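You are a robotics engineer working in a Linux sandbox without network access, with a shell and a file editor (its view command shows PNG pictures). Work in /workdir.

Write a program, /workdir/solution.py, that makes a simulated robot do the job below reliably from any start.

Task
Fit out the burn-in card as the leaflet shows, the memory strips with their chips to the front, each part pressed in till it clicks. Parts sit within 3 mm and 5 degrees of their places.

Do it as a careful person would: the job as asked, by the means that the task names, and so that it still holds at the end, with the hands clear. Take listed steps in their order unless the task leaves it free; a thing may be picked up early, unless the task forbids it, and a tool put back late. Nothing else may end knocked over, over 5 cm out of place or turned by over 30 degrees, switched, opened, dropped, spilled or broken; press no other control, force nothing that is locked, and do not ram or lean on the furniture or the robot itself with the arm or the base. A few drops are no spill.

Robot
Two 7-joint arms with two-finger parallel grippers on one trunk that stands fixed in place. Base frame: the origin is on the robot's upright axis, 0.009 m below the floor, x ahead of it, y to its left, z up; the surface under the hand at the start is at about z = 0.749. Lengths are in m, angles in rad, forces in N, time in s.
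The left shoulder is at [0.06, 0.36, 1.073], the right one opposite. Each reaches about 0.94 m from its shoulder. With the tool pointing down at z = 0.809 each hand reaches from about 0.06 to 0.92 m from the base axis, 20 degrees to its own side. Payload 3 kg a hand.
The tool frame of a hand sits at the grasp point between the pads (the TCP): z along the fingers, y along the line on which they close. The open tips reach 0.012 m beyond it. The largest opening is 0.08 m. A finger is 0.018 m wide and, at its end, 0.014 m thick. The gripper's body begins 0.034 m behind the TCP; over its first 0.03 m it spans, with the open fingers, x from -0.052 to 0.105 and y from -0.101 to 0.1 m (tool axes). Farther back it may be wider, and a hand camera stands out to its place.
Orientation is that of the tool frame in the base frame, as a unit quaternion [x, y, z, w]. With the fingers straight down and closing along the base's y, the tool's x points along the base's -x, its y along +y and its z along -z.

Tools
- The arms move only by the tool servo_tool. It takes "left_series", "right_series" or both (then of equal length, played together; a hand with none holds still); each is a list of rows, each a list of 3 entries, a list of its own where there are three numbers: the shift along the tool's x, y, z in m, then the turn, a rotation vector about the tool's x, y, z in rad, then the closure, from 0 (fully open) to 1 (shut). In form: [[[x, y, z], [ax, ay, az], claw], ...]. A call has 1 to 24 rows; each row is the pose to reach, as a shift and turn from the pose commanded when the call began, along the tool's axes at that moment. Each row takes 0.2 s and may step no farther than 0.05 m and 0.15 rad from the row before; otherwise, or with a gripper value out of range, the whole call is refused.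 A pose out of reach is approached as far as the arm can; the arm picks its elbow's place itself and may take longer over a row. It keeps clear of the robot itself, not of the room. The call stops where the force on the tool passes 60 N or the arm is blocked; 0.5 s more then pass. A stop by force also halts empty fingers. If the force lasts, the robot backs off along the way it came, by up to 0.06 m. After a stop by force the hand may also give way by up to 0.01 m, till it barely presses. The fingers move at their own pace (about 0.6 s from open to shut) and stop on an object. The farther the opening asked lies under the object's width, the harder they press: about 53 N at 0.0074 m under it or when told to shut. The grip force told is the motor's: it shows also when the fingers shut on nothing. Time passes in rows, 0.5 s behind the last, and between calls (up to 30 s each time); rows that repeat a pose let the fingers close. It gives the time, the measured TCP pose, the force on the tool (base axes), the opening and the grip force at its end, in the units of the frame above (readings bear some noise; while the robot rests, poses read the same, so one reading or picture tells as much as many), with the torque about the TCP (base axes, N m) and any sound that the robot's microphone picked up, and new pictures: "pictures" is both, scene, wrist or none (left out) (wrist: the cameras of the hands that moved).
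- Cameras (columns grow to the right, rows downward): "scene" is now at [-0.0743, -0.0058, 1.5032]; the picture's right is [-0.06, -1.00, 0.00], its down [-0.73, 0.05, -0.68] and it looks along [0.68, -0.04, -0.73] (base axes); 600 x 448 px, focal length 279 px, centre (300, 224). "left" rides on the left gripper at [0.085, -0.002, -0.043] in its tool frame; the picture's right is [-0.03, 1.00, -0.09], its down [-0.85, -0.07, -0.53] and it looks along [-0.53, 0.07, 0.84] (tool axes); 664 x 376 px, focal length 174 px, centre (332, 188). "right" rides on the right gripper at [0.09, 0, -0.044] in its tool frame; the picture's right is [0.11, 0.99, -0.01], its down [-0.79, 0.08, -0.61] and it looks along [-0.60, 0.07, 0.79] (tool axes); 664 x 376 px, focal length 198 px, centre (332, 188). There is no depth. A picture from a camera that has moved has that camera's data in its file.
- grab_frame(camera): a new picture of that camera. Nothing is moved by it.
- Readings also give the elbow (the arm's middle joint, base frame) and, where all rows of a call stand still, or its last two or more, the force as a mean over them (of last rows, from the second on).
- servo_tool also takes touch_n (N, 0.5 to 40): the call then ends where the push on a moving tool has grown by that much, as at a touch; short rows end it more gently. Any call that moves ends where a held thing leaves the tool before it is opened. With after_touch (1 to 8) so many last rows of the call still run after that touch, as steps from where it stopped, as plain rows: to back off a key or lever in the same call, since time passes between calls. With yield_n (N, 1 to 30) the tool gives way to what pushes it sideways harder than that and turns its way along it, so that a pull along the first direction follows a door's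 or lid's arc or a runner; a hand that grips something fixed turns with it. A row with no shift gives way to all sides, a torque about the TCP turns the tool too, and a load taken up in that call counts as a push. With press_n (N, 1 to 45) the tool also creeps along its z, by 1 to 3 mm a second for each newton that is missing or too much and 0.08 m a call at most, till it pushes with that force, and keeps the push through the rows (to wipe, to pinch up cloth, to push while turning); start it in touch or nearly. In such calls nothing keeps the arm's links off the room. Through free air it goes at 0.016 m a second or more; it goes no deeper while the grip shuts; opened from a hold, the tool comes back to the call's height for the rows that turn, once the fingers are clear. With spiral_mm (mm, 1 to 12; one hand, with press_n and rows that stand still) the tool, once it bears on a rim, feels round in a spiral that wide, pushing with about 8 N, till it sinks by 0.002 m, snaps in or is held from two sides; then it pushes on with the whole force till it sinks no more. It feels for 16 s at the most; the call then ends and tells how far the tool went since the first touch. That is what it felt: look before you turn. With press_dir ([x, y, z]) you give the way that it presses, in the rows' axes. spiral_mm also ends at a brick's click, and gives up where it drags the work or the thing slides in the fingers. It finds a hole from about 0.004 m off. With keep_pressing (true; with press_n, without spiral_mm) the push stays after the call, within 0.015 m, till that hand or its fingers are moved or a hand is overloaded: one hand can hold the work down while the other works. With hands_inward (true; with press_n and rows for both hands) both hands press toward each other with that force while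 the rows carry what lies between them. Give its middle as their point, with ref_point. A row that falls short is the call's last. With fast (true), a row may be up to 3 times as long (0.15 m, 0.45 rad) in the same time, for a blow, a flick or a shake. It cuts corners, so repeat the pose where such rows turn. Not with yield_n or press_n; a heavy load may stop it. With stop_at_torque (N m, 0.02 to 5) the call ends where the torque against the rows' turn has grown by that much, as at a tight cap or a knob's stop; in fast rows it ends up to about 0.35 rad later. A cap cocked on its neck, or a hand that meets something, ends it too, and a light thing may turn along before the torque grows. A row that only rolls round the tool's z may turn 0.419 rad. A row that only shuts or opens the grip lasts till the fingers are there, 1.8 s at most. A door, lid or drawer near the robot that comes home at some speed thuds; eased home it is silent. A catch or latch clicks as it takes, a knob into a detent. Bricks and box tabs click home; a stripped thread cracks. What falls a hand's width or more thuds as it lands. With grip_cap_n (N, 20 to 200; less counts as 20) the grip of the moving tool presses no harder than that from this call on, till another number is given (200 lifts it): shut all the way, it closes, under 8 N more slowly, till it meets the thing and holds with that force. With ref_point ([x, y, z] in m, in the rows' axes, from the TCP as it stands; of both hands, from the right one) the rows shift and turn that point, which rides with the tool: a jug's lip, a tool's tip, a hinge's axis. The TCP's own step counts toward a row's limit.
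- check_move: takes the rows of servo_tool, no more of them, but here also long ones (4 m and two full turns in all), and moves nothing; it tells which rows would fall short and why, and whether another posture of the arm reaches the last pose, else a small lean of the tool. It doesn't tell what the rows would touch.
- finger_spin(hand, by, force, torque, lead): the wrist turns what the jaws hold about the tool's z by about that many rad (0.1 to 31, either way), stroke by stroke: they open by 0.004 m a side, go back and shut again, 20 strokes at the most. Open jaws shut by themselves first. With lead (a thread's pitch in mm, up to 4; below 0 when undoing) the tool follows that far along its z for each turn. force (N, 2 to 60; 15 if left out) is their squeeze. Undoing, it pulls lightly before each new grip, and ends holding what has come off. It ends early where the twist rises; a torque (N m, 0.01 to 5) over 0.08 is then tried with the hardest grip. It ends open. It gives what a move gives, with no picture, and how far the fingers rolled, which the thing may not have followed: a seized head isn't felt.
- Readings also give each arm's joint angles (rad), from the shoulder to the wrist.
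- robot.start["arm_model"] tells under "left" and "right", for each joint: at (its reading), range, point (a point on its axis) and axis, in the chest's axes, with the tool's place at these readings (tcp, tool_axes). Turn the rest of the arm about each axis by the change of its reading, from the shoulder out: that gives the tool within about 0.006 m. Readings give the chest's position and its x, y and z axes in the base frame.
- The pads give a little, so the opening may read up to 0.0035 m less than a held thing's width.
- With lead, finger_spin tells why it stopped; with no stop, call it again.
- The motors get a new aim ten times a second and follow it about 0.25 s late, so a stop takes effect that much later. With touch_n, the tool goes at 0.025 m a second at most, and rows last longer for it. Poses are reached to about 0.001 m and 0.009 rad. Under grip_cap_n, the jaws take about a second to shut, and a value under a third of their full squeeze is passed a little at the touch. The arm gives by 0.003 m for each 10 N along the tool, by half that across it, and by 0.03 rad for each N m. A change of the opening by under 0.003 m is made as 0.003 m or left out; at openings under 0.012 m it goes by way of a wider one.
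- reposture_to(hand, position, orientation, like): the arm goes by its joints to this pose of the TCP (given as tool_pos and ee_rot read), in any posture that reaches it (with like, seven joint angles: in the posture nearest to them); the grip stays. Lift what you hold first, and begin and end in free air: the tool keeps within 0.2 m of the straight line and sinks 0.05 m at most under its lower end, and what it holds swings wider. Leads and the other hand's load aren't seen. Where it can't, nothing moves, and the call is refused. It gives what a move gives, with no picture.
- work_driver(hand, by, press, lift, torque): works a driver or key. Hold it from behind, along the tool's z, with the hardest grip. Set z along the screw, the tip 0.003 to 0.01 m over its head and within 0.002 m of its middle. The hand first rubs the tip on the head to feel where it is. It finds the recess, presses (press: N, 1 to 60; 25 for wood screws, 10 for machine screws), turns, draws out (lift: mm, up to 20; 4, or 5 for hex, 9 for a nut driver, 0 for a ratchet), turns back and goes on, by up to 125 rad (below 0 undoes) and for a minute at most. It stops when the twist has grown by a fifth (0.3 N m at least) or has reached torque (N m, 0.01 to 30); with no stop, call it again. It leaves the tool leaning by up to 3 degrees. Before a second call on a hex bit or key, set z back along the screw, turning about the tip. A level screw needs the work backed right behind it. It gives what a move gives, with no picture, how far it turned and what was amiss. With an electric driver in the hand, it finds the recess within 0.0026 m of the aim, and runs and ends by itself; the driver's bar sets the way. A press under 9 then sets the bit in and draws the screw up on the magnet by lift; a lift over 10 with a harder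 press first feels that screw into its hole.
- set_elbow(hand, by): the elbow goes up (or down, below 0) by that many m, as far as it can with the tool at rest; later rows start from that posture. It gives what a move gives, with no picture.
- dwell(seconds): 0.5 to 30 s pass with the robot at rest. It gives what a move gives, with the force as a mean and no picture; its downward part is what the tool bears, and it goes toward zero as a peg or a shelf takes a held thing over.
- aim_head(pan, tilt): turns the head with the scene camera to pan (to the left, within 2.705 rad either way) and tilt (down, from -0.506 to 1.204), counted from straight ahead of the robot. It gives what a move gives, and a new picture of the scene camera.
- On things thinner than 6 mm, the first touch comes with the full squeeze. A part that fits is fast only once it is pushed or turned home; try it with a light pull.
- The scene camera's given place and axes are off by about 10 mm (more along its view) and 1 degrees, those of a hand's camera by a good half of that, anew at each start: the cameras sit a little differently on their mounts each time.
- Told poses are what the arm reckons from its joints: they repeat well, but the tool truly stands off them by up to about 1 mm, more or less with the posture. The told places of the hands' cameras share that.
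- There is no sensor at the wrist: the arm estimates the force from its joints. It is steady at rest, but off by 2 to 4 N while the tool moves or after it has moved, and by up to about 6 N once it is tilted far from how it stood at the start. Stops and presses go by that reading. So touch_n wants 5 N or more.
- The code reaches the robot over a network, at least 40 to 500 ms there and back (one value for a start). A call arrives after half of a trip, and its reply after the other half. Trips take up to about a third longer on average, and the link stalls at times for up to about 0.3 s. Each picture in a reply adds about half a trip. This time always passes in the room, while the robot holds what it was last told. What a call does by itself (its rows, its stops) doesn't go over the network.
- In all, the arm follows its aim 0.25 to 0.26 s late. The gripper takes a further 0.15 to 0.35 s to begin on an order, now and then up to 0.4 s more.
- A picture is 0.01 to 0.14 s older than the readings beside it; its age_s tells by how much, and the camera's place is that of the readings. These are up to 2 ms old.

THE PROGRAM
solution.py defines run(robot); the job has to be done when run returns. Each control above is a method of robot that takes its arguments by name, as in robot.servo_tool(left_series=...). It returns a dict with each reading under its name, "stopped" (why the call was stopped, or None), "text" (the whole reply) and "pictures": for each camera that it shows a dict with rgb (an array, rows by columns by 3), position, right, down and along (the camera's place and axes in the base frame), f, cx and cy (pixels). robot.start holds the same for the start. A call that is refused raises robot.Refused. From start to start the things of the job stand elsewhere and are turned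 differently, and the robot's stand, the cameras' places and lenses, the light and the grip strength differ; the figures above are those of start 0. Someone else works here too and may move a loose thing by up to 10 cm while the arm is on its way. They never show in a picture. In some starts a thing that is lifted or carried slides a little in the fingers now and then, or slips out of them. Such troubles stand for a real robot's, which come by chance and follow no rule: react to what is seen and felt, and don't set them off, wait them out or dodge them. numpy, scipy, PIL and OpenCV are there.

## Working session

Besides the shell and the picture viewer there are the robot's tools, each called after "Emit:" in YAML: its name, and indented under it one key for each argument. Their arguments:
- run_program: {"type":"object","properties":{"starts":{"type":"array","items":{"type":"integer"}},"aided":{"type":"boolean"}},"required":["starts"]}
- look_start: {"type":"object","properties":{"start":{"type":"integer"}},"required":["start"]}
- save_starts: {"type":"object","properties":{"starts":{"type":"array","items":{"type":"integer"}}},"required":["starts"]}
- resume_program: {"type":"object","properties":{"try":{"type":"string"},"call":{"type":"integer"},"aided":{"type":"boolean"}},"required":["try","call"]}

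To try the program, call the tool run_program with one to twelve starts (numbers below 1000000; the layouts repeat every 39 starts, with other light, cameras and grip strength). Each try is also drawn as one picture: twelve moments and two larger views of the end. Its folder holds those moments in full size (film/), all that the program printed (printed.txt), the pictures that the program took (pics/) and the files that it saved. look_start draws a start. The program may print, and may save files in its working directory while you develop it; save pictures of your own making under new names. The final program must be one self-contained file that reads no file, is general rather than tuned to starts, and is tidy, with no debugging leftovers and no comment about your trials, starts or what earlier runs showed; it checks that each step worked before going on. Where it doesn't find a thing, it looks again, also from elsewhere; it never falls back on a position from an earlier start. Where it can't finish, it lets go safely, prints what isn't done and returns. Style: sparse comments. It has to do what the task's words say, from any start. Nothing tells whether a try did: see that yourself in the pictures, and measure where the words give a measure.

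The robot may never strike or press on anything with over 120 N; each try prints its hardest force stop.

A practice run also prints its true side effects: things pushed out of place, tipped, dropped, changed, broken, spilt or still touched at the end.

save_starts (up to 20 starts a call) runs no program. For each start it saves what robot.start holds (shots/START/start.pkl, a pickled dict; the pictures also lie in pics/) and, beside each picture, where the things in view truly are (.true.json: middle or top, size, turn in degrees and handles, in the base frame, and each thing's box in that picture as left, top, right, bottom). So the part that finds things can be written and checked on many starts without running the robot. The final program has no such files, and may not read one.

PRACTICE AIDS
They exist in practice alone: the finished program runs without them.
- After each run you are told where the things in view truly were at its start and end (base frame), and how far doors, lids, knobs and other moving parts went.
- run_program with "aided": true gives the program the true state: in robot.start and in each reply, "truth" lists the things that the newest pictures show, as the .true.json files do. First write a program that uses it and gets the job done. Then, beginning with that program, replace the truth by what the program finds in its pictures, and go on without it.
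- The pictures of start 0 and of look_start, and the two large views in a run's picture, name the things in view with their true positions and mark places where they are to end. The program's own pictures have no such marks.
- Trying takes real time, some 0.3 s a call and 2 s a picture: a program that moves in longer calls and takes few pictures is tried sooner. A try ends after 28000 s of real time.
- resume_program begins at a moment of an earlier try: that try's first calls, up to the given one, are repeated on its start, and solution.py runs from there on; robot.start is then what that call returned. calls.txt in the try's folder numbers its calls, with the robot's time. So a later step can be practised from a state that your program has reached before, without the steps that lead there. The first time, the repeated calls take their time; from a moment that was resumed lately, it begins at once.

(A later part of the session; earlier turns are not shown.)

```bash
cd /workdir && cat build.sh && wc -l src/*.py && cat src/60_job*.py
```

```text
cd /workdir; cat src/*.py dev/wrap.py > solution.py; [ -n "$1" ] && sed -i "s/^SKIP = ()/SKIP = '$1'/" solution.py; python3 -c "import solution"
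  183 src/10_geometry.py
   78 src/20_models.py
  111 src/30_camera.py
   75 src/35_card.py
   78 src/38_room.py
  264 src/40_parts.py
  169 src/45_bench.py
  271 src/50_arm.py
  563 src/60_job.py
 1792 total


# ---------------------------------------------------------------- the job

Way = namedtuple('Way', 'cost arm part grip width rough')


class Job:
    def __init__(self, robot):
        self.robot, self.reply, self.clicked = robot, robot.start, False
        self.bench, self.random = Bench(), np.random.default_rng(0)
        self.arms = [Arm(self, 'right', -1), Arm(self, 'left', 1)]
        self.overview, self.survey_shots, self.failed, self.insertions = [], [], [], 0
        self.kind = self.mouth = self.leads = self.rest_force = self.trouble = None

    def note(self, reply):
        self.reply = reply
        self.clicked |= 'snap' in str(reply.get('heard'))
        if reply.get('heard'): log('  heard', reply.get('heard'))  #D
        for arm in self.arms:
            if arm.load and arm.is_empty:
                arm.load = None
                if not (arm.other.load or self.clicked):
                    self.expect_at(arm.pose @ inv(arm.grip))
                    log('  lost at', arm.pose[:3, 3].round())  #D
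                    arm.aim = arm.pose
                    arm.other.aim = arm.other.pose
                    raise Trouble('it slipped out of the fingers')
        return reply

    def expect_at(self, T):
        if self.leads:
            self.leads.setdefault(self.kind, []).insert(0, (*T[:2, 3], 5 + self.bench.exact.depth(T[:3, 3] * [1, 1, 0])))

    @property
    def shape(self):
        return self.bench.shape(self.kind)

    @property
    def seats(self):
        return self.bench.seats(self.kind, self.mouth)

    @property
    def station(self):
        """The spot on the mat in front of the card over which the hands meet."""
        return apply(self.bench.card, np.array([0, -185, -BOARD * self.bench.scale]))

    def nearest_arm(self, place):
        return min(self.arms, key=lambda arm: norm(place - arm.shoulder))

    # ------------------------------------------------------------ looking

    def look_down(self):
        """Takes pictures from above everything and finds the card roughly."""
        for reach in (0, 70, -70):
            self.overview = []
            for arm in self.arms:
                for y in (400, 60):
                    arm.travel(frame([550 - y / 6 + reach, y * arm.side, 1070], tool(180, 8)))
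                    self.overview += arm.shoot_pair(60)
            level = frame([650, 0, self.bench.card[2, 3]])
            card, _, likeness = max((spot_card(shot, level, 330) for shot in self.overview[2::4]), key=lambda found: found[2])
            log('card like', round(likeness, 2))  #D
            if likeness > .3:
                return card
        raise Trouble("the card isn't in sight")

    def set_up(self):
        """Finds the card and calibrates both hand cameras on it."""
        bench = self.bench
        bench.card, bench.scale, bench.cloud = self.look_down(), .97, np.zeros((0, 3))
        bench.see(self.overview)
        for arm in self.arms:
            middle, shots = heading(bench.card[:3, 3] - arm.shoulder) + 180 - 45 * arm.side, []
            for twist, tilt, distance in CALIBRATION_VIEWS + self.random.uniform(-3, 3, CALIBRATION_VIEWS.shape):
                changes = np.array(list(itertools.product((1, .8), range(-30, 31, 10), (0, 40))))
                poses = np.array([viewpoint(bench.card[:3, 3], middle - arm.side * twist * share, tilt + lean, distance + more)
                                  for share, lean, more in changes])
                poses = poses[np.argsort(abs(changes - [1, 0, 0]) @ [60, 1, .5] + 15 * arm.strain(poses))]
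                free = bench.wide.depth(apply(poses, np.vstack(hand_points(80)))).max(1) < -10
                if any(map(arm.visit, poses[free & (arm.strain(poses) < .9)][:8:2])):
                    shots.append(arm.shoot())
            if len(shots) < 7:
                raise Trouble("the card can't be seen from enough sides")
            first = arm is self.arms[0]
            card, scale, share = calibrate(shots, bench.card, bench.scale, 4 if first else .1)
            log('cal', arm.name, len(shots), card[:3, 3], round(scale, 4), round(share, 2), arm.camera.error)  #D
            if share < .4:
                raise Trouble("the card's sockets can't be made out")
            if first:
                bench.card, bench.table = card, card[2, 3] - BOARD * scale
            bench.scale = scale
            front = apply(card, np.array([(x, y, -BOARD) for x in range(-200, 201, 20) for y in range(-220, -99, 20)]))
            arm.camera.mat = np.median(np.vstack([sample(shot.rgb, shot.project(front)[None])[0, shot.sees(front)]
                                                  for shot in shots]), 0)
            arm.offset, arm.aim = arm.offset + (bench.card - card)[:3, 3], shifted(arm.aim, (bench.card - card)[:3, 3])

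    def track_card(self, shots):
        """Updates the card's pose; tells whether it was found near where it was."""
        bench = self.bench
        shape = Shape(bench.card_solids(), spacing=2.5)
        start = frame([*bench.card[:2, 3], bench.table + BOARD * bench.scale], bench.card[:3, :3])
        fits = [fit_edges(shots, shape, start, FLAT, reaches=(8, 6, 4, 3, 2, 2, 1.5, 1.2)[skip:]) for skip in (0, 2, 4)]
        card, share = max(fits, key=lambda fit: fit[1])
        log('  track', difference(card, bench.card)[[0, 1, 2, 5]], np.round([s for _, s in fits], 2))  #D
        keep('track', shots, bench.card, card, list(bench.fitted))  #D
        if share > .35:
            bench.card = card
        return share > .35

    def find_card_again(self):
        bench = self.bench
        bench.card = self.look_down()
        bench.chart()
        if not self.track_card(self.nearest_arm(bench.card[:3, 3]).look(bench.card[:3, 3], 220, 3)):
            raise Trouble("the card's sockets can't be made out")
        bench.chart()

    def survey(self):
        """Maps the bench around the card."""
        bench, shots = self.bench, []
        for spot in SURVEY + self.random.uniform(-40, 40, SURVEY.shape) if self.survey_shots else SURVEY[2:-1]:
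            place = apply(bench.card, np.r_[spot, -BOARD])
            shots += self.arms[int(spot[0] < 0)].look(place, 235, 1)
        for shot in self.overview:
            shot.correct(shot.camera.error)
        bench.cloud = np.zeros((0, 3))
        bench.see(self.overview)
        bench.cloud = bench.cloud[bench.cloud[:, 2] > bench.table + 60]
        self.survey_shots, self.leads = shots, {}
        for place in self.likely_places('holder')[:2]:
            holder, share = locate_holder(self.shots_of(place), bench.shape('holder'), place, bench.table)
            log('holder', holder[:3, 3], round(share, 2), len(shots))  #D
            if share > .33:
                bench.holder = holder
                break
        bench.see(shots)
        keep('survey', shots, bench.cloud, bench.card, bench.holder, list(bench.fitted))  #D

    def likely_places(self, kind):
        bench = self.bench
        known = placed(bench.card_solids(), bench.card)
        places = likely_places(self.survey_shots[::2], kind, apply(bench.card, np.array([50, 0, -BOARD])), 500, known)
        return [place for place in places[:20] if bench.near.depth(place) < 55 and self.shots_of(place)]

    def shots_of(self, place):
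        pairs = [pair for pair in zip(self.survey_shots[::2], self.survey_shots[1::2])
                 if pair[0].sees(place[None])[0] and self.bench.in_sight(place, pair[0].eye[None])[0]]
        return sum(sorted(pairs, key=lambda pair: norm(pair[0].eye - place))[:3], ())

    def sightings(self):
        """Looks closely at likely places; yields each place with the poses of the parts found there."""
        bench, kind = self.bench, self.kind
        if kind not in self.leads:
            places = self.likely_places(kind)[:5]
            if kind != 'strip':
                fits = [locate(self.shots_of(place), self.shape, place, bench.table, bench.known()) for place in places]
                log('leads', [(T[:2, 3].round().tolist(), round(float(share), 2)) for T, share in fits])  #D
                places = [np.r_[T[:2, 3], bench.table + 5] for T, share in sorted(fits, key=lambda fit: -fit[1]) if share > .3]
            self.leads[kind] = [tuple(place) for place in places]
        for lead in self.leads[kind][:3]:
            place = np.array(lead)
            shots = self.nearest_arm(place).look(place + (20 if kind == 'strip' else 5) * Z, 150, 3)
            if len(shots) < 4:
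                continue
            bench.see(shots)
            poses = self.upright_strips(shots, place) if kind == 'strip' else []
            keep('look', shots, kind, place, bench.table, bench.known())  #D
            if not poses:
                T, share = locate(shots, self.shape, place, bench.table, bench.known())
                log('  locate', T[:3, 3], round(share, 2), off(self, T))  #D
                poses = [T] if share > .53 and not self.is_fitted(T) else []
            if poses:
                yield lead, poses

    def upright_strips(self, shots, place):
        strips = [T for T in standing_strips(shots, place, self.bench.table, self.bench.scale) if not self.is_fitted(T)]
        if not strips:
            return []
        middle, across = np.mean(strips, 0)[:3, 3], .75 * strips[0][:3, 1]
        arm = self.nearest_arm(middle)
        shots = [arm.shoot() for _ in arm.views(middle, 150, (Z + across, Z - across))] + shots[2::2]
        keep('strips', shots, strips)  #D
        fits = refine_strips(shots, self.shape, strips, self.bench.table + RACKED * self.bench.scale)
        for (T, share), S in zip(fits, strips): log('  strip', difference(inv(S) @ T, np.eye(4)).round(1), round(share, 2), off(self, T))  #D
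        return [T for T, share in fits if share > .3]

    def is_fitted(self, T):
        return any(norm((self.bench.card @ seat - T)[:3, 3]) < 8 for _, seat in self.bench.fitted)

    # ------------------------------------------------------------ planning

    def pose_costs(self, poses, gap):
        """For each arm, the costs of bringing its hand to the poses."""
        strains = {arm: np.maximum(arm.strain(poses), arm.strain(shifted(poses, 50 * Z))) for arm in self.arms}
        costs = np.full(len(poses), np.inf)
        k = np.flatnonzero((np.minimum(*strains.values()) < 1) & (poses[:, 2, 2] < -.55))
        costs[k] = self.bench.crowding(poses[k], gap)
        return {arm: np.where(strain < 1, costs + 2 * strain ** 2, np.inf) for arm, strain in strains.items()}

    def seat_costs(self, grips, width):
        """For each arm, the costs of pressing the part in with the grips, either way round."""
        costs = [self.pose_costs(seat @ grips, width + SLACK) for seat in self.seats]
        return {arm: np.array([cost[arm] for cost in costs]) for arm in self.arms}

    def weigh_seating(self):
        """Works out for each arm what each grip would cost at the socket, and the grips to take a part over with."""
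        self.seating, self.takers = [], {arm: [] for arm in self.arms}
        for width, grips, weak, awkward in grips_of(self.kind, self.bench.scale):
            k = np.flatnonzero(awkward < 5.5)
            self.seating.append({arm: np.full(len(grips), np.inf) for arm in self.arms})
            for arm, costs in self.seat_costs(grips[k], width).items():
                self.seating[-1][arm][k] = costs = costs.min(0) + awkward[k] + weak[k]
                self.takers[arm] += [(costs[i], width, grips[k[i]]) for i in np.argsort(costs)[:250] if costs[i] < 8]
        for takers in self.takers.values():
            takers.sort(key=lambda taker: taker[0])

    def pick_costs(self, poses, width):
        """For each arm, the costs of gripping in the poses; one like an earlier attempt costs more."""
        extra = 6 * (1 + poses[:, 2, 2])
        for failed in self.failed:
            likeness = abs(poses[:, :3, 1] @ failed[:3, 1]) * (poses[:, :3, 2] @ failed[:3, 2])
            extra = extra + 3 * likeness ** 8 * np.exp(-norm((poses - failed)[:, :3, 3], axis=1) / 15)
        return [(arm, costs + extra) for arm, costs in self.pose_costs(shifted(poses, .8 * Z), width + SLACK).items()]

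    def ways_to_pick(self, T):
        """The ways to pick up the part at T, with the cost of what has to follow."""
        ways = []
        for (width, grips, weak, _), seating in zip(grips_of(self.kind, self.bench.scale), self.seating):
            for arm, costs in self.pick_costs(T @ grips, width):
                costs = costs + weak
                k = np.flatnonzero(costs < min(costs) + 6)
                onward = np.minimum(seating[arm][k], DETOUR)
                if len(k) and min(costs[k] + onward) > min(costs) + HANDOVER:
                    onward = np.minimum(onward, best_takers(grips[k], width, self.takers[arm.other], .8)[0] + HANDOVER)
                ways += [Way(cost, arm, T, grip, width, False) for cost, grip in zip(costs[k] + onward, grips[k])]
        if all(way.cost > DETOUR + 2 for way in ways):
            for width, poses in rough_grips(self.shape, T):
                for arm, costs in self.pick_costs(poses, width):
                    costs = costs + DETOUR + width / 12 + norm(apply(poses, 7 * Z[None])[:, 0] - T[:3, 3], axis=1) / 6
                    ways += [Way(cost, arm, T, grip, width, True) for cost, grip in zip(costs, inv(T) @ poses)]
        return [way for way in ways if way.cost < 30]

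    def taker_for(self, giver, suits, room):
        """The cost, width and grip with which the other hand can best take the part over, if there is one."""
        takers = [taker for taker in self.takers[giver.other] if suits(taker[2])]
        costs, choices = best_takers(giver.grip[None], giver.gap + 1, takers, room)
        return (costs[0], *takers[choices[0]][1:]) if costs[0] < np.inf else None

    def meeting(self, giver):
        """A low, free pose of the part for handing it over, and the other hand's grip on it."""
        taker, options = giver.other, []
        leans = np.array(list(itertools.product((-15, 0, 15), (-30, -15, 0, 15), (-30, 0, 30))))
        shifts = np.array(list(itertools.product((-35, 0, 25, 70), range(-120, 121, 60), (55, 70, 90, 125))))
        extra = np.add.outer(norm(shifts[:, :2], axis=1) / 400 + shifts[:, 2] / 50, norm(leans, axis=1) / 100).ravel()
        offers = [self.taker_for(giver, lambda grip: grip[:3, 1] @ axis > .9, -.4) for axis in (X, Y, Z, -X, -Y, -Z)]
        for cost, _, grip in filter(None, offers):
            a, b = giver.grip[:3, 2], grip[:3, 2]
            up, across = -unit(a + b), unit(b - a) * giver.side
            poses = frame(self.station + shifts[:, None], turn(leans) @ np.array([np.cross(across, up), across, up])).reshape(-1, 4, 4)
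< truncated lines 273-282 >
...ers', [o and round(float(o[0]), 1) for o in offers], len(options))  #D
        raise Trouble("it can't be fitted as it is held")

    # ------------------------------------------------------------ handling

    def pick(self):
        bench, shape = self.bench, self.shape
        for lead, poses in self.sightings():
            solids, margin, ways = [apply(T, shape.corners) for T in poses], 12 if self.kind == 'strip' else 5, []
            for T, solid in zip(poses, solids):
                bench.chart(solids, margin, [other for other in solids if other is not solid])
                ways += self.ways_to_pick(T)
            ways.sort(key=lambda way: way.cost)
            bench.chart()
            for way in ways[:5] + ways[5:100:5]:
                arm, T, pose = way.arm, way.part, way.part @ way.grip
                if arm.reaches(pose):
                    log('  pick', arm.name, round(way.cost, 1), 'rough' * way.rough, 'w', round(way.width), 'tilt', round(norm(arm.coordinates(pose)[3:6])), 'grip', way.grip[:3, 3], off(self, T))  #D
                    self.failed.append(pose)
                    self.take(way)
                    if len(poses) == 1:
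                        self.leads[self.kind].remove(lead)
                    bench.cloud = bench.beside([apply(T, shape.corners)], margin)
                    bench.chart()
                    if way.rough:
                        raise Trouble('it has to be laid in the open first')
                    return arm
            log('  no way', len(ways), ways[:1] and ways[0][0])  #D
        self.leads = None
        raise Trouble("it wasn't found where a hand can take it")

    def take(self, way):
        """Checks on the way down that the part is still there, grips it and lifts it free of any holder."""
        _, arm, T, grip, width, rough = way
        arm.jaws, above = width + SLACK, T @ grip @ frame(-45 * Z)
        arm.travel(above)
        shot = arm.shoot()
        seen, share = fit_edges([shot], self.shape, T, (1, 1, .3, .01, .01, 1), reaches=(3, 2, 1.5, 1.2))
        log('  confirm', difference(seen, T)[[0, 1, 2, 5]], round(share, 2))  #D
        keep('confirm', [shot], self.kind, T)  #D
        if share < (.22 if self.kind == 'strip' else .3):
            raise Trouble('it was moved')
        T = T if self.kind == 'strip' else seen
        goal = T @ grip
        arm.go(goal @ frame(-45 * Z))
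        grounded = self.bench.exact.depth(apply(goal, hand_points(round(width))[0])).max() > -1.6
        left = arm.feel(goal[:3, 2] * 30, 4)
        left = left + 15 if left else arm.feel(goal[:3, 2] * (15 + 3 * grounded), 1.5) - 3 * grounded
        log('  down', grounded, round(left, 1), arm.read('ft_force'))  #D
        if left > 2.5:
            arm.go(above, 8)
            raise Trouble('something is in the way of the fingers')
        if left:
            arm.go(shifted(arm.aim, (max((arm.pose - arm.aim)[2, 3], 0) + .6) * Z))
        arm.close_on(self.shape, T, width, width / 2 if rough else 4)
        if T[2, 2] < .95 or apply(T, self.shape.corners)[:, 2].min() < self.bench.table + 2.5:
            return arm.go(shifted(arm.aim, 22 * Z), 4)
        arm.wiggle_up()
        arm.go(above, 8)
        after = arm.shoot(); keep('lift', [shot, after], self.kind); log('  change', round(change(shot, after), 4))  #D
        if change(shot, after) > .02:  #D
        #F if change(shot, arm.shoot()) > .02:
            arm.go(shifted(goal, 18 * Z), 8)
            arm.feel(-18 * Z, 3)
            arm.let_go()
            raise Trouble('its holder came along with it')

    def inspect(self, arm):
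        """Shows the part to the other hand's camera to learn how it sits in the fingers."""
        viewer, shots = arm.other, []
        holding = frame(self.station + 120 * Z, tool(-90 * arm.side, 70))
        middle = inv(arm.grip)[:3, 3] * [1, 1, 0]
        eye = apply(holding, np.array([115, 0, 70] if self.kind == 'strip' else [78, 0, 56]))
        view = viewpoint(eye, 90 * arm.side, 60, 0)
        outside = shifted(view, [0, 120 * viewer.side, 30])
        for roll in (-30, 45, 120, 190):
            pose = holding @ frame(R=turn(Z * roll * arm.side)) @ frame(-middle)
            if shots:
                arm.play(arm.line(arm.aim, pose) + [pose])
            else:
                viewer.park()
                arm.play(arm.route(pose))
                viewer.jaws = 80
                viewer.play(viewer.route(outside) + viewer.line(outside, view) + [view])
            shots.append(viewer.shoot_other())
        viewer.go(outside)
        keep('held', shots, self.kind, inv(arm.grip))  #D
        T, share = locate_held(shots, self.shape, inv(arm.grip) @ BOTH_WAYS[:2 if self.kind == 'strip' else 1], .5)
        log('  held', arm.name, difference(T, inv(arm.grip)).round(1), round(share, 2), off(self, arm.pose @ T))  #D
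        if share < .4:
            raise Trouble("it can't be made out in the fingers")
        arm.grip = inv(T)

    def hand_over(self, giver):
        """Has the other hand look at the part and take it over if it can; gives the arm that then holds it."""
        taker, shots = giver.other, []
        T, planned = self.meeting(giver)
        giver.travel(T @ giver.grip)
        taker.jaws, views = 50, taker.approach(T @ planned)
        taker.travel(views[0], together=True)
        for view in views:
            taker.go(view)
            shots.append(taker.shoot_other())
        keep('offer', shots, self.kind, inv(giver.grip))  #D
        T, share = locate_held(shots, self.shape, [inv(giver.grip)], .01)
        log('  offer', giver.name, difference(T, inv(giver.grip)).round(1), round(share, 2), off(self, giver.pose @ T))  #D
        if share < .45:
            taker.go(views[0])
            self.inspect(giver)
            return giver
        giver.grip, T = centred(inv(T)), giver.pose @ T
        offer = self.taker_for(giver, lambda grip: norm(difference(grip, planned)[3:]) < 22, -.9)
        if not offer:
            taker.go(views[0])
            return giver
        _, width, grip = offer
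        log('  taker', round(_, 1), 'w', round(width), grip[:3, 3], grip[:3, 2])  #D
        taker.jaws = width + SLACK
        taker.go(T @ grip @ frame(-35 * Z))
        taker.go(T @ grip @ frame(-18 * Z), 9)
        if taker.feel(taker.aim[:3, 2] * 18, 3) > 1.5:
            taker.go(T @ grip @ frame(-45 * Z), 8)
            raise Trouble('the hands are in the way of each other')
        taker.close_on(self.shape, T, width)
        giver.let_go()
        return taker

    def put_down(self, arm):
        """Lays the part on a free spot that both hands reach."""
        bench, shape = self.bench, arm.load
        spots = self.station + list(itertools.product(range(-80, 21, 20), range(-160, 161, 20), [0]))
        room = cv2.distanceTransform((bench.near.heights < bench.table).astype(np.uint8), cv2.DIST_L2, 3) * AREA[2]
        spot = spots[np.argmax(np.minimum(room[bench.near.cells(spots)], 85) - norm(spots - self.station, axis=1) / 10)]
        turns = np.array([tool(azimuth, tilt) for azimuth in range(0, 360, 30) for tilt in range(-30, 51, 2)])
        parts = frame(spot, turns @ arm.grip[:3, :3].T)
        parts = shifted(parts, np.outer(bench.table - apply(parts, shape.corners)[..., 2].min(1), Z))
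        poses = parts @ arm.grip
        tips = apply(poses, hand_points(round(arm.gap))[0])[..., 2].min(1)
        costs = self.pose_costs(shifted(poses, np.outer(np.maximum(bench.table - tips, 0), Z)), arm.gap + SLACK)[arm]
        costs += [norm(difference(levelled(shape, T), T)) / 3 for T in parts]
        arm.travel(shifted(poses[costs.argmin()], 25 * Z))
        arm.feel(-30 * Z, 1.5)
        arm.let_go()
        self.expect_at(frame(spot))

    def hover(self, arm, way):
        """Brings the part close over its socket, looking where the card now is; tells whether it got there."""
        plunge, shots = PLUNGE[self.kind] * self.bench.scale, []
        arm.travel(shifted(self.seats[way] @ arm.grip, (plunge + 50) * Z))
        for height in (12, 5):
            shots.append(arm.shoot())
            if not self.track_card(shots):
                self.find_card_again()
                return False
            goal = shifted(self.seats[way] @ arm.grip, (plunge + height) * Z)
            drop = (goal - arm.aim)[:3, 3] * Z
            if norm(difference(shifted(arm.aim, drop), goal)) > 1.5:
                arm.go(shifted(goal, -drop), 12)
            if arm.feel(drop, 4) > 2:
                arm.go(shifted(arm.aim, 20 * Z), 5)
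                return False
        return True

    def insert(self, arm, way):
        """Feels the part into its socket and presses it; tells whether it may be let go there."""
        home, plunge = self.seats[way] @ arm.grip, PLUNGE[self.kind] * self.bench.scale
        self.clicked, self.rest_force, self.insertions = False, arm.read('ft_force'), self.insertions + 1
        # A strip's slot has a wide, tight funnel: it wants a push, not a search.
        for k, offset in enumerate(SEARCH[:1] if self.kind == 'strip' else SEARCH):
            if k:
                arm.go(shifted(arm.aim, 4 * Z))
            arm.go(shifted(home, self.bench.card[:3, :3] @ [*offset, plunge + 4]), 4)
            arm.feel(-(plunge + 4) * Z, 1)
            log('  touch', offset, difference(arm.pose, home).round(1), arm.read('ft_force') - self.rest_force, off(self, arm.pose @ inv(arm.grip)))  #D
            entered = self.clicked or (arm.pose - home)[2, 3] < plunge - 1.6
            if entered:
                break
        if entered or (self.kind == 'strip' or self.insertions > 1) and (arm.pose - home)[2, 3] < plunge + 3:
            self.press(arm, home[2, 3] - 2.5)
            log('  pressed', self.clicked, difference(arm.pose, home).round(1))  #D
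        return self.clicked or entered and self.insertions > 1 or arm.feel(25 * Z, 2, 12) > 15

    def press(self, arm, floor):
        """Pushes straight down, harder step by step till it clicks, and eases off again."""
        for force in (12, 20, 28, 36, 43, 48, 50):
            if self.clicked or arm.pose[2, 3] < floor:
                break
            missing = force * Z - (arm.read('ft_force') - self.rest_force)
            outward = unit((arm.aim[:3, 3] - arm.shoulder) * [1, 1, 0])
            goal = shifted(arm.aim, -missing * [.12, .12, .5] - .1 * missing[2] * outward)
            stopped = arm.play(arm.line(arm.aim, goal, 1.5) + [goal] * 2)
            log('   push', (arm.pose - arm.aim)[:3, 3].round(1), (arm.read('ft_force') - self.rest_force).round(), round(arm.pose[2, 3] - floor - 2.5, 1))  #D
            if stopped:
                break
        arm.play(arm.line(arm.aim, frame(arm.pose[:3, 3], arm.aim[:3, :3]), 4))

    def press_with_fingertips(self, arm):
        poses = self.seats[0] @ frame((self.shape.corners[:, 2].max() + 12) * Z, np.array([tool(90), tool(-90)]))
        home = poses[arm.strain(poses).argmin()]
        arm.travel(shifted(home, 25 * Z))
        arm.set_jaws(0, grip_cap_n=20)
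        self.rest_force = arm.read('ft_force')
        arm.feel(-26 * Z, 1.5)
        log('  fingertips', (arm.pose - home)[2, 3])  #D
        if (arm.pose - home)[2, 3] < PLUNGE[self.kind]:
            self.press(arm, home[2, 3] - 2.5)
        arm.go(shifted(home, 25 * Z), 8)

    def seat(self, arm):
        """Brings the held part into its socket, by way of the other hand if need be, and presses it home."""
        for _ in range(6):
            _, awkward = hold_costs([arm.grip], np.array(BODY[self.kind]) * self.bench.scale / 2)
            costs = self.seat_costs(shifted(arm.grip, .7 * Z)[None], arm.gap - 2)[arm][:, 0] + awkward
            log('  seat cost', costs)  #D
            way = next((way for way in np.argsort(costs) if costs[way] < 10 and arm.reaches(self.seats[way] @ arm.grip)), None)
            if way is None:
                arm = self.hand_over(arm)
                continue
            if self.hover(arm, way) and self.insert(arm, way):
                arm.let_go()
                return arm
            self.inspect(arm)
        raise Trouble("it doesn't go into its socket")

    def fit(self):
        """One go at fetching a part and fitting it."""
        bench, self.clicked = self.bench, False
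        if self.leads is None:
            self.survey()
        self.weigh_seating()
        arm = self.seat(self.pick())
        keep('seated', [arm.shoot()], self.kind, self.seats[0])  #D
        if not self.clicked:
            self.press_with_fingertips(arm)
        if not self.clicked:
            self.leads[self.kind].insert(0, (*self.seats[0][:2, 3], bench.card[2, 3]))
            raise Trouble("it doesn't click in")
        bench.fitted.append((self.kind, inv(bench.card) @ self.seats[0]))
        bench.chart()
        self.failed, self.insertions = [], 0
        log('  fitted', off(self, self.seats[0]))  #D

    def free_hands(self):
        for arm in self.arms:
            if arm.load and arm.is_empty:
                arm.load = self.leads = None
        for arm in self.arms:
            if arm.load and arm.other.load:
                arm.let_go()
            elif arm.load:
                self.put_down(arm)

    def stand_clear(self):
        for arm in self.arms:
            arm.park()

    def persist(self, step, attempts):
        for _ in range(attempts):
            log(self.kind, self.mouth, 't', self.reply['time_s'])  #D
            try:
                self.free_hands()
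                step()
                return True
            except (Trouble, self.robot.Refused) as trouble:
                log('TROUBLE', trouble)  #D
                self.trouble = trouble
        return False


CALIBRATION_VIEWS = np.array([(-130, 25, 195), (-130, -15, 215), (-45, -25, 215), (-45, 5, 330), (-45, 20, 150),
                              (40, -22, 215), (40, 22, 150), (130, 35, 300), (130, 35, 160), (130, 5, 195)])
SURVEY = np.array([(230, -320), (40, -320), (60, -190), (240, -190), (420, -160), (400, 110), (230, -30), (230, 130),
                   (60, 130), (-110, 130), (-290, 90), (-280, -110), (-110, -190), (-170, -320)])
SEARCH = [(0, 0), (0, -1.2), (0, 1.2), (1.2, 0), (-1.2, 0), (0, 0)]
HANDOVER, DETOUR = 3, 10
ATTEMPTS = 10
ATTEMPTS = 4  #D


def run(robot):
    job = Job(robot)
    sockets = [(kind, mouth) for kind, mouths in STEPS for mouth in mouths]
    if job.persist(job.set_up, 3):
        for job.kind, job.mouth in sockets:
            if job.kind in SKIP: continue  #D
            if not job.persist(job.fit, ATTEMPTS):
                job.failed, job.insertions, FAILS[:] = [], 0, FAILS + [1]  #D
                if len(FAILS) < 2: continue  #D
                break
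    left = [kind for kind, _ in sockets[len(job.bench.fitted):]]
    left = []  #D
    if left:
        print(f'Stopped, since {job.trouble}. Not fitted: {", ".join(left)}.')
    job.persist(job.stand_clear, 3)
```

```bash
cd /workdir && cat src/50_arm*.py && cat dev/wrap.py && cat dev/ed.py && cat dev/tr.sh
```

```text
# ---------------------------------------------------------------- the arms

class Arm:
    def __init__(self, job, name, side):
        self.job, self.name, self.side = job, name, side
        self.shoulder = np.array([60, 360 * side, 1073])
        self.home = frame([490, 500 * side, 960], tool(180, 20))
        self.camera, self.offset = Camera(), np.zeros(3)
        self.aim, self.jaws = self.pose, 80
        self.load = self.grip = None

    def read(self, what):
        return np.array(self.job.reply[f'{self.name}_{what}'])

    @property
    def other(self):
        return next(arm for arm in self.job.arms if arm is not self)

    @property
    def pose(self):
        return frame(self.read('tool_pos') * 1000 + self.offset, Rotation.from_quat(self.read('ee_rot')).as_matrix())

    @property
    def gap(self):
        return float(self.read('opening')) * 1000

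    @property
    def is_empty(self):
        return self.gap < .35

    @property
    def elbow_swing(self):
        return abs(np.degrees(self.read('joint angles')[2]))

    @property
    def carried(self):
        return [apply(inv(self.grip), self.load.corners)] if self.load else []

    def posture(self, T):
        """With the elbow up: the wrist's distance from the shoulder, its bend, and its twist from mid-range."""
        z = T[..., :3, 2]
        back = T[..., :3, 3] - 207 * z - self.shoulder
        out = unit(back * [1, 1, 0])
        for _ in range(4):
            wrist = back - 88 * out
            stretch, ahead = norm(wrist, axis=-1, keepdims=True), unit(wrist * [1, 1, 0])
            dip = np.arccos(np.minimum((stretch ** 2 + 47624) / (786 * stretch), 1)) + .21 - np.arcsin(unit(wrist)[..., 2:])
            forearm = ahead * np.cos(dip) - Z * np.sin(dip)
            hinge = unit(np.cross(forearm, z) + .06 * np.cross(Z, ahead))
            out = unit(np.cross(z, hinge))
        return stretch[..., 0], angle(forearm, z, hinge), wrap(45 - self.side * angle(out, -T[..., :3, 0], z))

    def strain(self, T):
        """0 for an easy pose, over 1 for one that is likely out of reach."""
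        stretch, bend, twist = self.posture(T)
        x, y, _ = np.moveaxis(T[..., :3, 3] - 207 * T[..., :3, 2], -1, 0)
        return np.max([0 * bend, (stretch - 670) / 42, (360 - stretch) / 90, (abs(twist) - 120) / 36, (45 - bend) / 33,
                       (330 - x) / 70, (-self.side * y - 130) / 100], 0)

    def coordinates(self, T):
        """Place, lean and azimuth of a tool pose, the azimuth counted the way that the wrist winds."""
        lean, like, twist = swing(-Z, T[:3, 2]), T, self.posture(T)[2]
        if norm(difference(T, self.aim)[3:]) < 10:
            like, twist = self.aim, np.degrees(self.read('joint angles')[6]) + 45
        rough = heading(like[:3, 3] - 200 * like[:3, 2] - self.shoulder) + 180 + self.side * (twist - 45)
        return np.r_[T[:3, 3], lean, rough + wrap(heading(turn(-lean) @ T[:3, 0]) - rough)]

    def line(self, start, goal, step=40):
        a = self.coordinates(start)
        d = self.coordinates(goal) - a
        count = int(max(norm(d[:3]) / step, (norm(d[3:6]) + abs(d[6])) / 7.5)) + 1
        return [frame(c[:3], turn(c[3:6]) @ tool(c[6])) for c in a + np.outer(np.arange(1, count + 1) / count, d)]

    def route(self, goal):
        """Up, across at a height that clears everything, and down."""
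        fingers, body = hand_points(round(self.gap))
        points = np.vstack([fingers[::5], body] + ([skin(self.carried, 8)] if self.load else []))
        level = min(self.aim[2, 3], goal[2, 3])
        while True:
            start, end = (shifted(T, max(level - T[2, 3], 0) * Z) for T in (self.aim, goal))
            depth = self.job.bench.wide.depth(apply(np.array(self.line(start, end, 15)), points)).max() + 8
            if depth < 0 or level > 1080:
                return self.line(self.aim, start) + self.line(start, end) + [end] + self.line(end, goal, 25) + [goal]
            level += depth + 3

    def rows(self, poses):
        rows, v = [], np.zeros(3)
        for D in inv(self.aim) @ np.array(poses):
            short = turn_of(D[:3, :3])
            v = min(short, short - 360 * unit(short), key=lambda w: norm(w - v))
            rows.append([(D[:3, 3] / 1000).tolist(), np.radians(v).tolist(), float(1 - self.jaws / 80)])
        return {f'{self.name}_series': rows}

    def reaches(self, goal):
        path = self.line(self.aim, goal)
        path = path[::-1][::len(path) // 6 + 1][::-1]
        text = self.job.robot.check_move(**self.rows(path + [goal]))['text']
        if 'other arm' in text and (self.other.load or self.other.park()):
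            return bool(self.other.load) or self.reaches(goal)
        if 'short by' in text: log('check', len(path) + 1, np.round(self.posture(goal)), text[:130])  #D
        if 'short by' in text and ('another posture' in text or '(row 1:' in text) and self.park():
            return self.reaches(goal)
        return 'short by' not in text

    def play(self, poses, **options):
        """Follows the poses; tells whether the move ended early."""
        for k in range(0, len(poses), 24):
            chunk = poses[k:k + 24]
            reply = self.job.note(self.job.robot.servo_tool(**self.rows(chunk), **options))
            early = bool(reply['stopped']) or 'out of reach' in reply['text']
            if early and not ('touch_n' in options and 'as much as' in str(reply['stopped'])): log('!', self.name, chunk[-1][:3, 3].round(), str(reply['stopped'])[:200], [l[:200] for l in reply['text'].split('\n') if 'out of reach' in l])  #D
            self.aim = self.pose if early else chunk[-1]
            if early:
                return True
        return False

    def go(self, goal, step=40):
        if self.play(self.line(self.aim, goal, step) + [goal]) and not self.is_at(goal):
            raise Trouble('the arm was held up')

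    def is_at(self, goal):
        return norm(difference(self.pose, goal)) < 3

    def travel(self, goal, together=False):
        if not together:
            self.other.park()
        for attempt in range(4):
            if attempt == 2:
                self.park()
            self.play(self.route(goal))
            if self.is_at(goal):
                return
            self.aim = self.pose
        raise Trouble('the arm was held up')

    def park(self):
        """Gets out of the way and brings the elbow back up; tells whether that took a move."""
        if self.is_at(self.home):
            return False
        if self.play(self.route(self.home)):
            self.play(self.route(self.home))
        if self.elbow_swing > 30 or not self.is_at(self.home):
            with contextlib.suppress(self.job.robot.Refused):
                log('  reposture', self.name, self.read('joint angles'))  #D
                self.job.note(self.job.robot.reposture_to(
                    hand=self.name, position=((self.home[:3, 3] - self.offset) / 1000).tolist(),
                    orientation=Rotation.from_matrix(self.home[:3, :3]).as_quat().tolist(),
                    like=[-.3, .1, 0, 2.3, 0, 1.15, -.2]))
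                log('   ->', self.read('joint angles'))  #D
                self.aim = self.pose
        return self.is_at(self.home)

    def visit(self, goal):
        """Goes to a viewpoint if that is in reach; tells whether it got about there."""
        if self.reaches(goal):
            self.other.park()
            self.play(self.route(goal))
        return norm(difference(self.pose, goal)) < 5

    def approach(self, goal):
        """Viewpoints on the way in to the other hand."""
        aside = (goal[..., :3, :3] @ EYE) * X
        return [shifted(goal, x * unit(aside) - aside + [0, 75 * self.side, 5]) for x in (-60, 60)] + [goal @ frame(-45 * Z)]

    def feel(self, way, step, force=7):
        """Shifts the tool till it meets something; gives the way that is left."""
        goal, rest = shifted(self.aim, way), self.read('ft_force')
        for _ in range(4):
            if not self.play(self.line(self.aim, goal, step), touch_n=force):
                return 0.
            left = (goal - self.pose)[:3, 3] @ unit(way)
            if norm(difference(self.pose, shifted(goal, -left * unit(way)))) < 2:
                self.aim = shifted(goal, -left * unit(way))
            if (rest - self.read('ft_force')) @ unit(way) > force / 2:
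                break
        return left

    def set_jaws(self, gap, **options):
        self.jaws = gap
        self.play([self.aim] * 2, **options)

    def close_on(self, shape, T, width, leeway=4):
        """Grips the part at T; a strip is held only lightly by its edges."""
        edgewise = abs(self.aim[:3, 1] @ T[:3, 2]) > .7
        self.set_jaws(0, grip_cap_n=20 if edgewise else 200)
        log('  closed', round(width, 1), round(self.gap, 1), self.read('grasp_force'), self.read('ft_force'))  #D
        if self.is_empty or not width - leeway < self.gap < width + 2:
            self.let_go(width + SLACK)
            raise Trouble('the fingers missed it')
        self.load, self.grip = shape, centred(inv(T) @ self.pose)
        if width < 3 and self.gap < .6 * width:  # only the strip's board is between the pads
            self.grip = shifted(self.grip, .7 * Y)

    def wiggle_up(self):
        sway = np.outer(np.resize((.7, .7, -.7, -.7), 16), self.aim[:3, 1])
        self.play([*shifted(self.aim, sway + np.outer(.75 * np.arange(1, 17), Z)), shifted(self.aim, 16 * Z)])

    def let_go(self, gap=None):
        self.load = None
        self.set_jaws(gap or min(self.gap + SLACK - .5, 80))
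        self.go(self.aim @ frame(-40 * Z), 10)

    def shoot(self, base=np.eye(4)):
        picture = self.job.robot.grab_frame(camera=self.name)['pictures'][self.name]
        shot, solids = Shot(picture, self.camera, base @ frame(self.offset)), hand_solids(self.gap)
        shot.cover([apply(base @ self.pose, points) for points in solids[:1] + solids[-4:] + self.carried])
        return shot

    def shoot_other(self):
        """A shot of what the other hand holds, in that hand's frame."""
        shot, gap = self.shoot(inv(self.other.pose)), self.other.gap
        shot.cover([solid for solid in hand_solids(gap)[-4:] if shot.eye[1] * np.sign(solid[0, 1]) > gap / 2])
        return shot

    def shoot_pair(self, baseline):
        first = self.shoot()
        self.play(self.aim @ frame(np.outer((.5, 1, 1), Y * baseline)))
        second = self.shoot()
        return [first, second] if norm(second.eye - first.eye) > .7 * baseline else []

    def views(self, place, distance, wanted, baseline=0):
        """Brings the camera to free viewpoints of the place, one for each wanted direction; None is any new one."""
        bench, random = self.job.bench, self.job.random
        choices = itertools.product(np.arange(0, 360, 20) + random.uniform(0, 20), (-15, 0, 15, 30, 45), (-22, 0, 14, 26), (1, 1.3))
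        choices = np.array(list(choices))
        poses = np.array([viewpoint(place, azimuth, tilt, distance * far, down) for azimuth, tilt, down, far in choices])
        eyes = apply(poses, EYE[None])[:, 0]
        sights, strain = unit(eyes - place), np.maximum(self.strain(poses), self.strain(poses @ frame(Y * baseline)))
        costs = strain / 3 + abs(choices[:, 1]) / 250 + abs(choices[:, 2]) / 130 + choices[:, 3] + abs(self.posture(poses)[2]) / 900
        points = np.vstack([each[::3] for each in hand_points(80)])
        points = np.vstack([points, points + Y * baseline])
        k = np.flatnonzero((strain < .9) & (sights[:, 2] > .62) & bench.in_sight(place, eyes) & (poses[:, 2, 3] > bench.table + 55))
        k, done = k[bench.wide.depth(apply(poses[k], points)).max(1) < -8], []
        while len(k) and len(done) < len(wanted):
            if wanted[len(done)] is None:
                gain = np.min([np.minimum(norm(sights[k] - sight, axis=1) - .4 * n, .6) for n, sight in enumerate(done)], 0)
            else:
                gain = -np.maximum(norm(sights[k] - unit(wanted[len(done)]), axis=1), .15)
            best = k[np.argmax(2 * gain - costs[k])]
            k = k[k != best]
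            if self.visit(poses[best]):
                if self.jaws < 80 and not self.load:
                    self.set_jaws(80)
                done.append(sights[best])
                yield

    def look(self, place, distance, count):
        if self.elbow_swing > 60:
            self.park()
        baseline = distance / 5.8
        wanted = [Z, None, None][:count]
        return [shot for _ in self.views(place, distance, wanted, baseline) for shot in self.shoot_pair(baseline)]


EYE = np.array([87., 0, -43])


def viewpoint(target, azimuth, tilt, distance, down=0):
    """The tool pose from which the hand's camera has the target that many degrees below its middle."""
    R, slant = tool(azimuth, tilt), np.radians(34 + down)
    return frame(target - R @ (EYE + distance * np.array([-np.sin(slant), 0, np.cos(slant)])), R)


def centred(grip):
    """The grip as it is once the fingers have squared and centred the part."""
    axis = np.round(grip[:3, 1])
    if abs(grip[:3, 1]).max() < .97:
        return grip
    return nudged(grip, np.r_[-axis * (grip[:3, 3] @ axis), swing(grip[:3, 1], axis)])


import pickle, time, traceback, copy
np.set_printoptions(suppress=True, precision=2, linewidth=200)
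SKIP = ()
KEPT, LOG, JOB, FAILS = [], [], [], []
NAMES = {'flash': 'flash carrier', 'sink': 'heat sink', 'relay': 'orange relay', 'fuse': 'blade fuse', 'link': 'bias link', 'strip': 'memory strip'}
def log(*a):
    import re
    LOG.append(re.sub(r'(?<=\S) +', ' ', ' '.join(str(x) for x in a)).replace('[ ', '[').replace(' ]', ']'))
def keep(tag, shots, *a):
    KEPT.append((tag, [dict({k: copy.deepcopy(v) for k, v in s.__dict__.items() if k not in ('rgb', 'open', 'bare', 'camera')}, camera=dict(s.camera.__dict__), n=NUM[id(s.rgb)], open=cv2.imencode('.png', s.open)[1]) for s in shots], copy.deepcopy(a), len(LOG)))
NUM, Q = {}, []
def off(job, T):
    if 'truth' not in job.robot.start: return ''
    c = apply(T, (job.shape.corners.min(0) + job.shape.corners.max(0)) / 2)
    ts = [t for t in job.robot.truth if t['name'] == NAMES[job.kind]]
    if not ts: return 'off ?'
    t = min(ts, key=lambda t: norm(np.array(t['centre']) * 1000 - c)); m = 180 if job.kind == 'strip' else 90
    return f"off {(np.array(t['centre']) * 1000 - c).round(1)} yaw {(t['yaw'] - heading(T[:3, 0]) + m) % (2 * m) - m:.0f} tilt {t['tilt']}/{np.degrees(np.arccos(np.clip(T[2, 2], -1, 1))):.0f}"
class Spy:
    def __init__(s, r): s.r, s.truth, s.n, s.calls = r, [], 0, 0
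    def __getattr__(s, k):
        f = getattr(s.r, k)
        if k in ('start', 'Refused'): return f
        def g(**kw):
            r = f(**kw); s.calls += 1
            if 'left_elbow' in r: Q.append((s.calls, len(LOG), r['time_s'], *[np.r_[r[n + '_joint angles'], r[n + '_elbow'], r[n + '_tool_pos'], r[n + '_ee_rot'], r[n + '_opening'], r[n + '_ft_force']] for n in ('right', 'left')]))
            if r.get('truth'): s.truth = r['truth']
            if k == 'grab_frame': NUM[id(r['pictures'][kw['camera']]['rgb'])] = s.n; s.n += 1
            return r
        return g
_run, _Job = run, Job
def Job(robot):
    JOB.append(_Job(robot)); return JOB[-1]
def run(robot):
    t0, spy = time.process_time(), Spy(robot)
    try: _run(spy)
    except Exception: log('CRASH', traceback.format_exc()[-900:])
    open('log.txt', 'w').write('\n'.join(LOG) + '\n')
    pickle.dump(Q, open('q.pkl', 'wb'))
    pickle.dump((JOB[0].bench.scale, KEPT), open('kept.pkl', 'wb'))
    print('fitted', len(JOB[0].bench.fitted), 'calls', spy.calls, 'pics', spy.n, 'cpu', round(time.process_time() - t0), [l[8:50] if l[0] == 'T' else l[-200:] for l in LOG if l.startswith(('TROUBLE', 'CRASH'))][:8])
def sub(f, a, b):
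    import glob
    f = glob.glob(f'/workdir/src/{f}*')[0]
    s = open(f).read(); assert s.count(a) == 1, (f, s.count(a), a); open(f, 'w').write(s.replace(a, b))
def between(f, a, b, new):
    import glob
    f = glob.glob(f'/workdir/src/{f}*')[0]
    s = open(f).read(); assert s.count(a) == 1, (f, s.count(a), a)
    i = s.index(a); k = s.index(b, i + 1) if b else len(s)
    open(f, 'w').write(s[:i] + new + s[k:])
# usage: tr.sh start [before]
r=$(ls -d /workdir/runs/*_start$1 | tail -1); echo "== $r"
grep -n -v "push\|heard\|track\|^leads\|^holder\|fitted off" $r/log.txt | grep -B${2:-5} "TROUBLE\|CRASH" | cut -c1-${3:-170}
```

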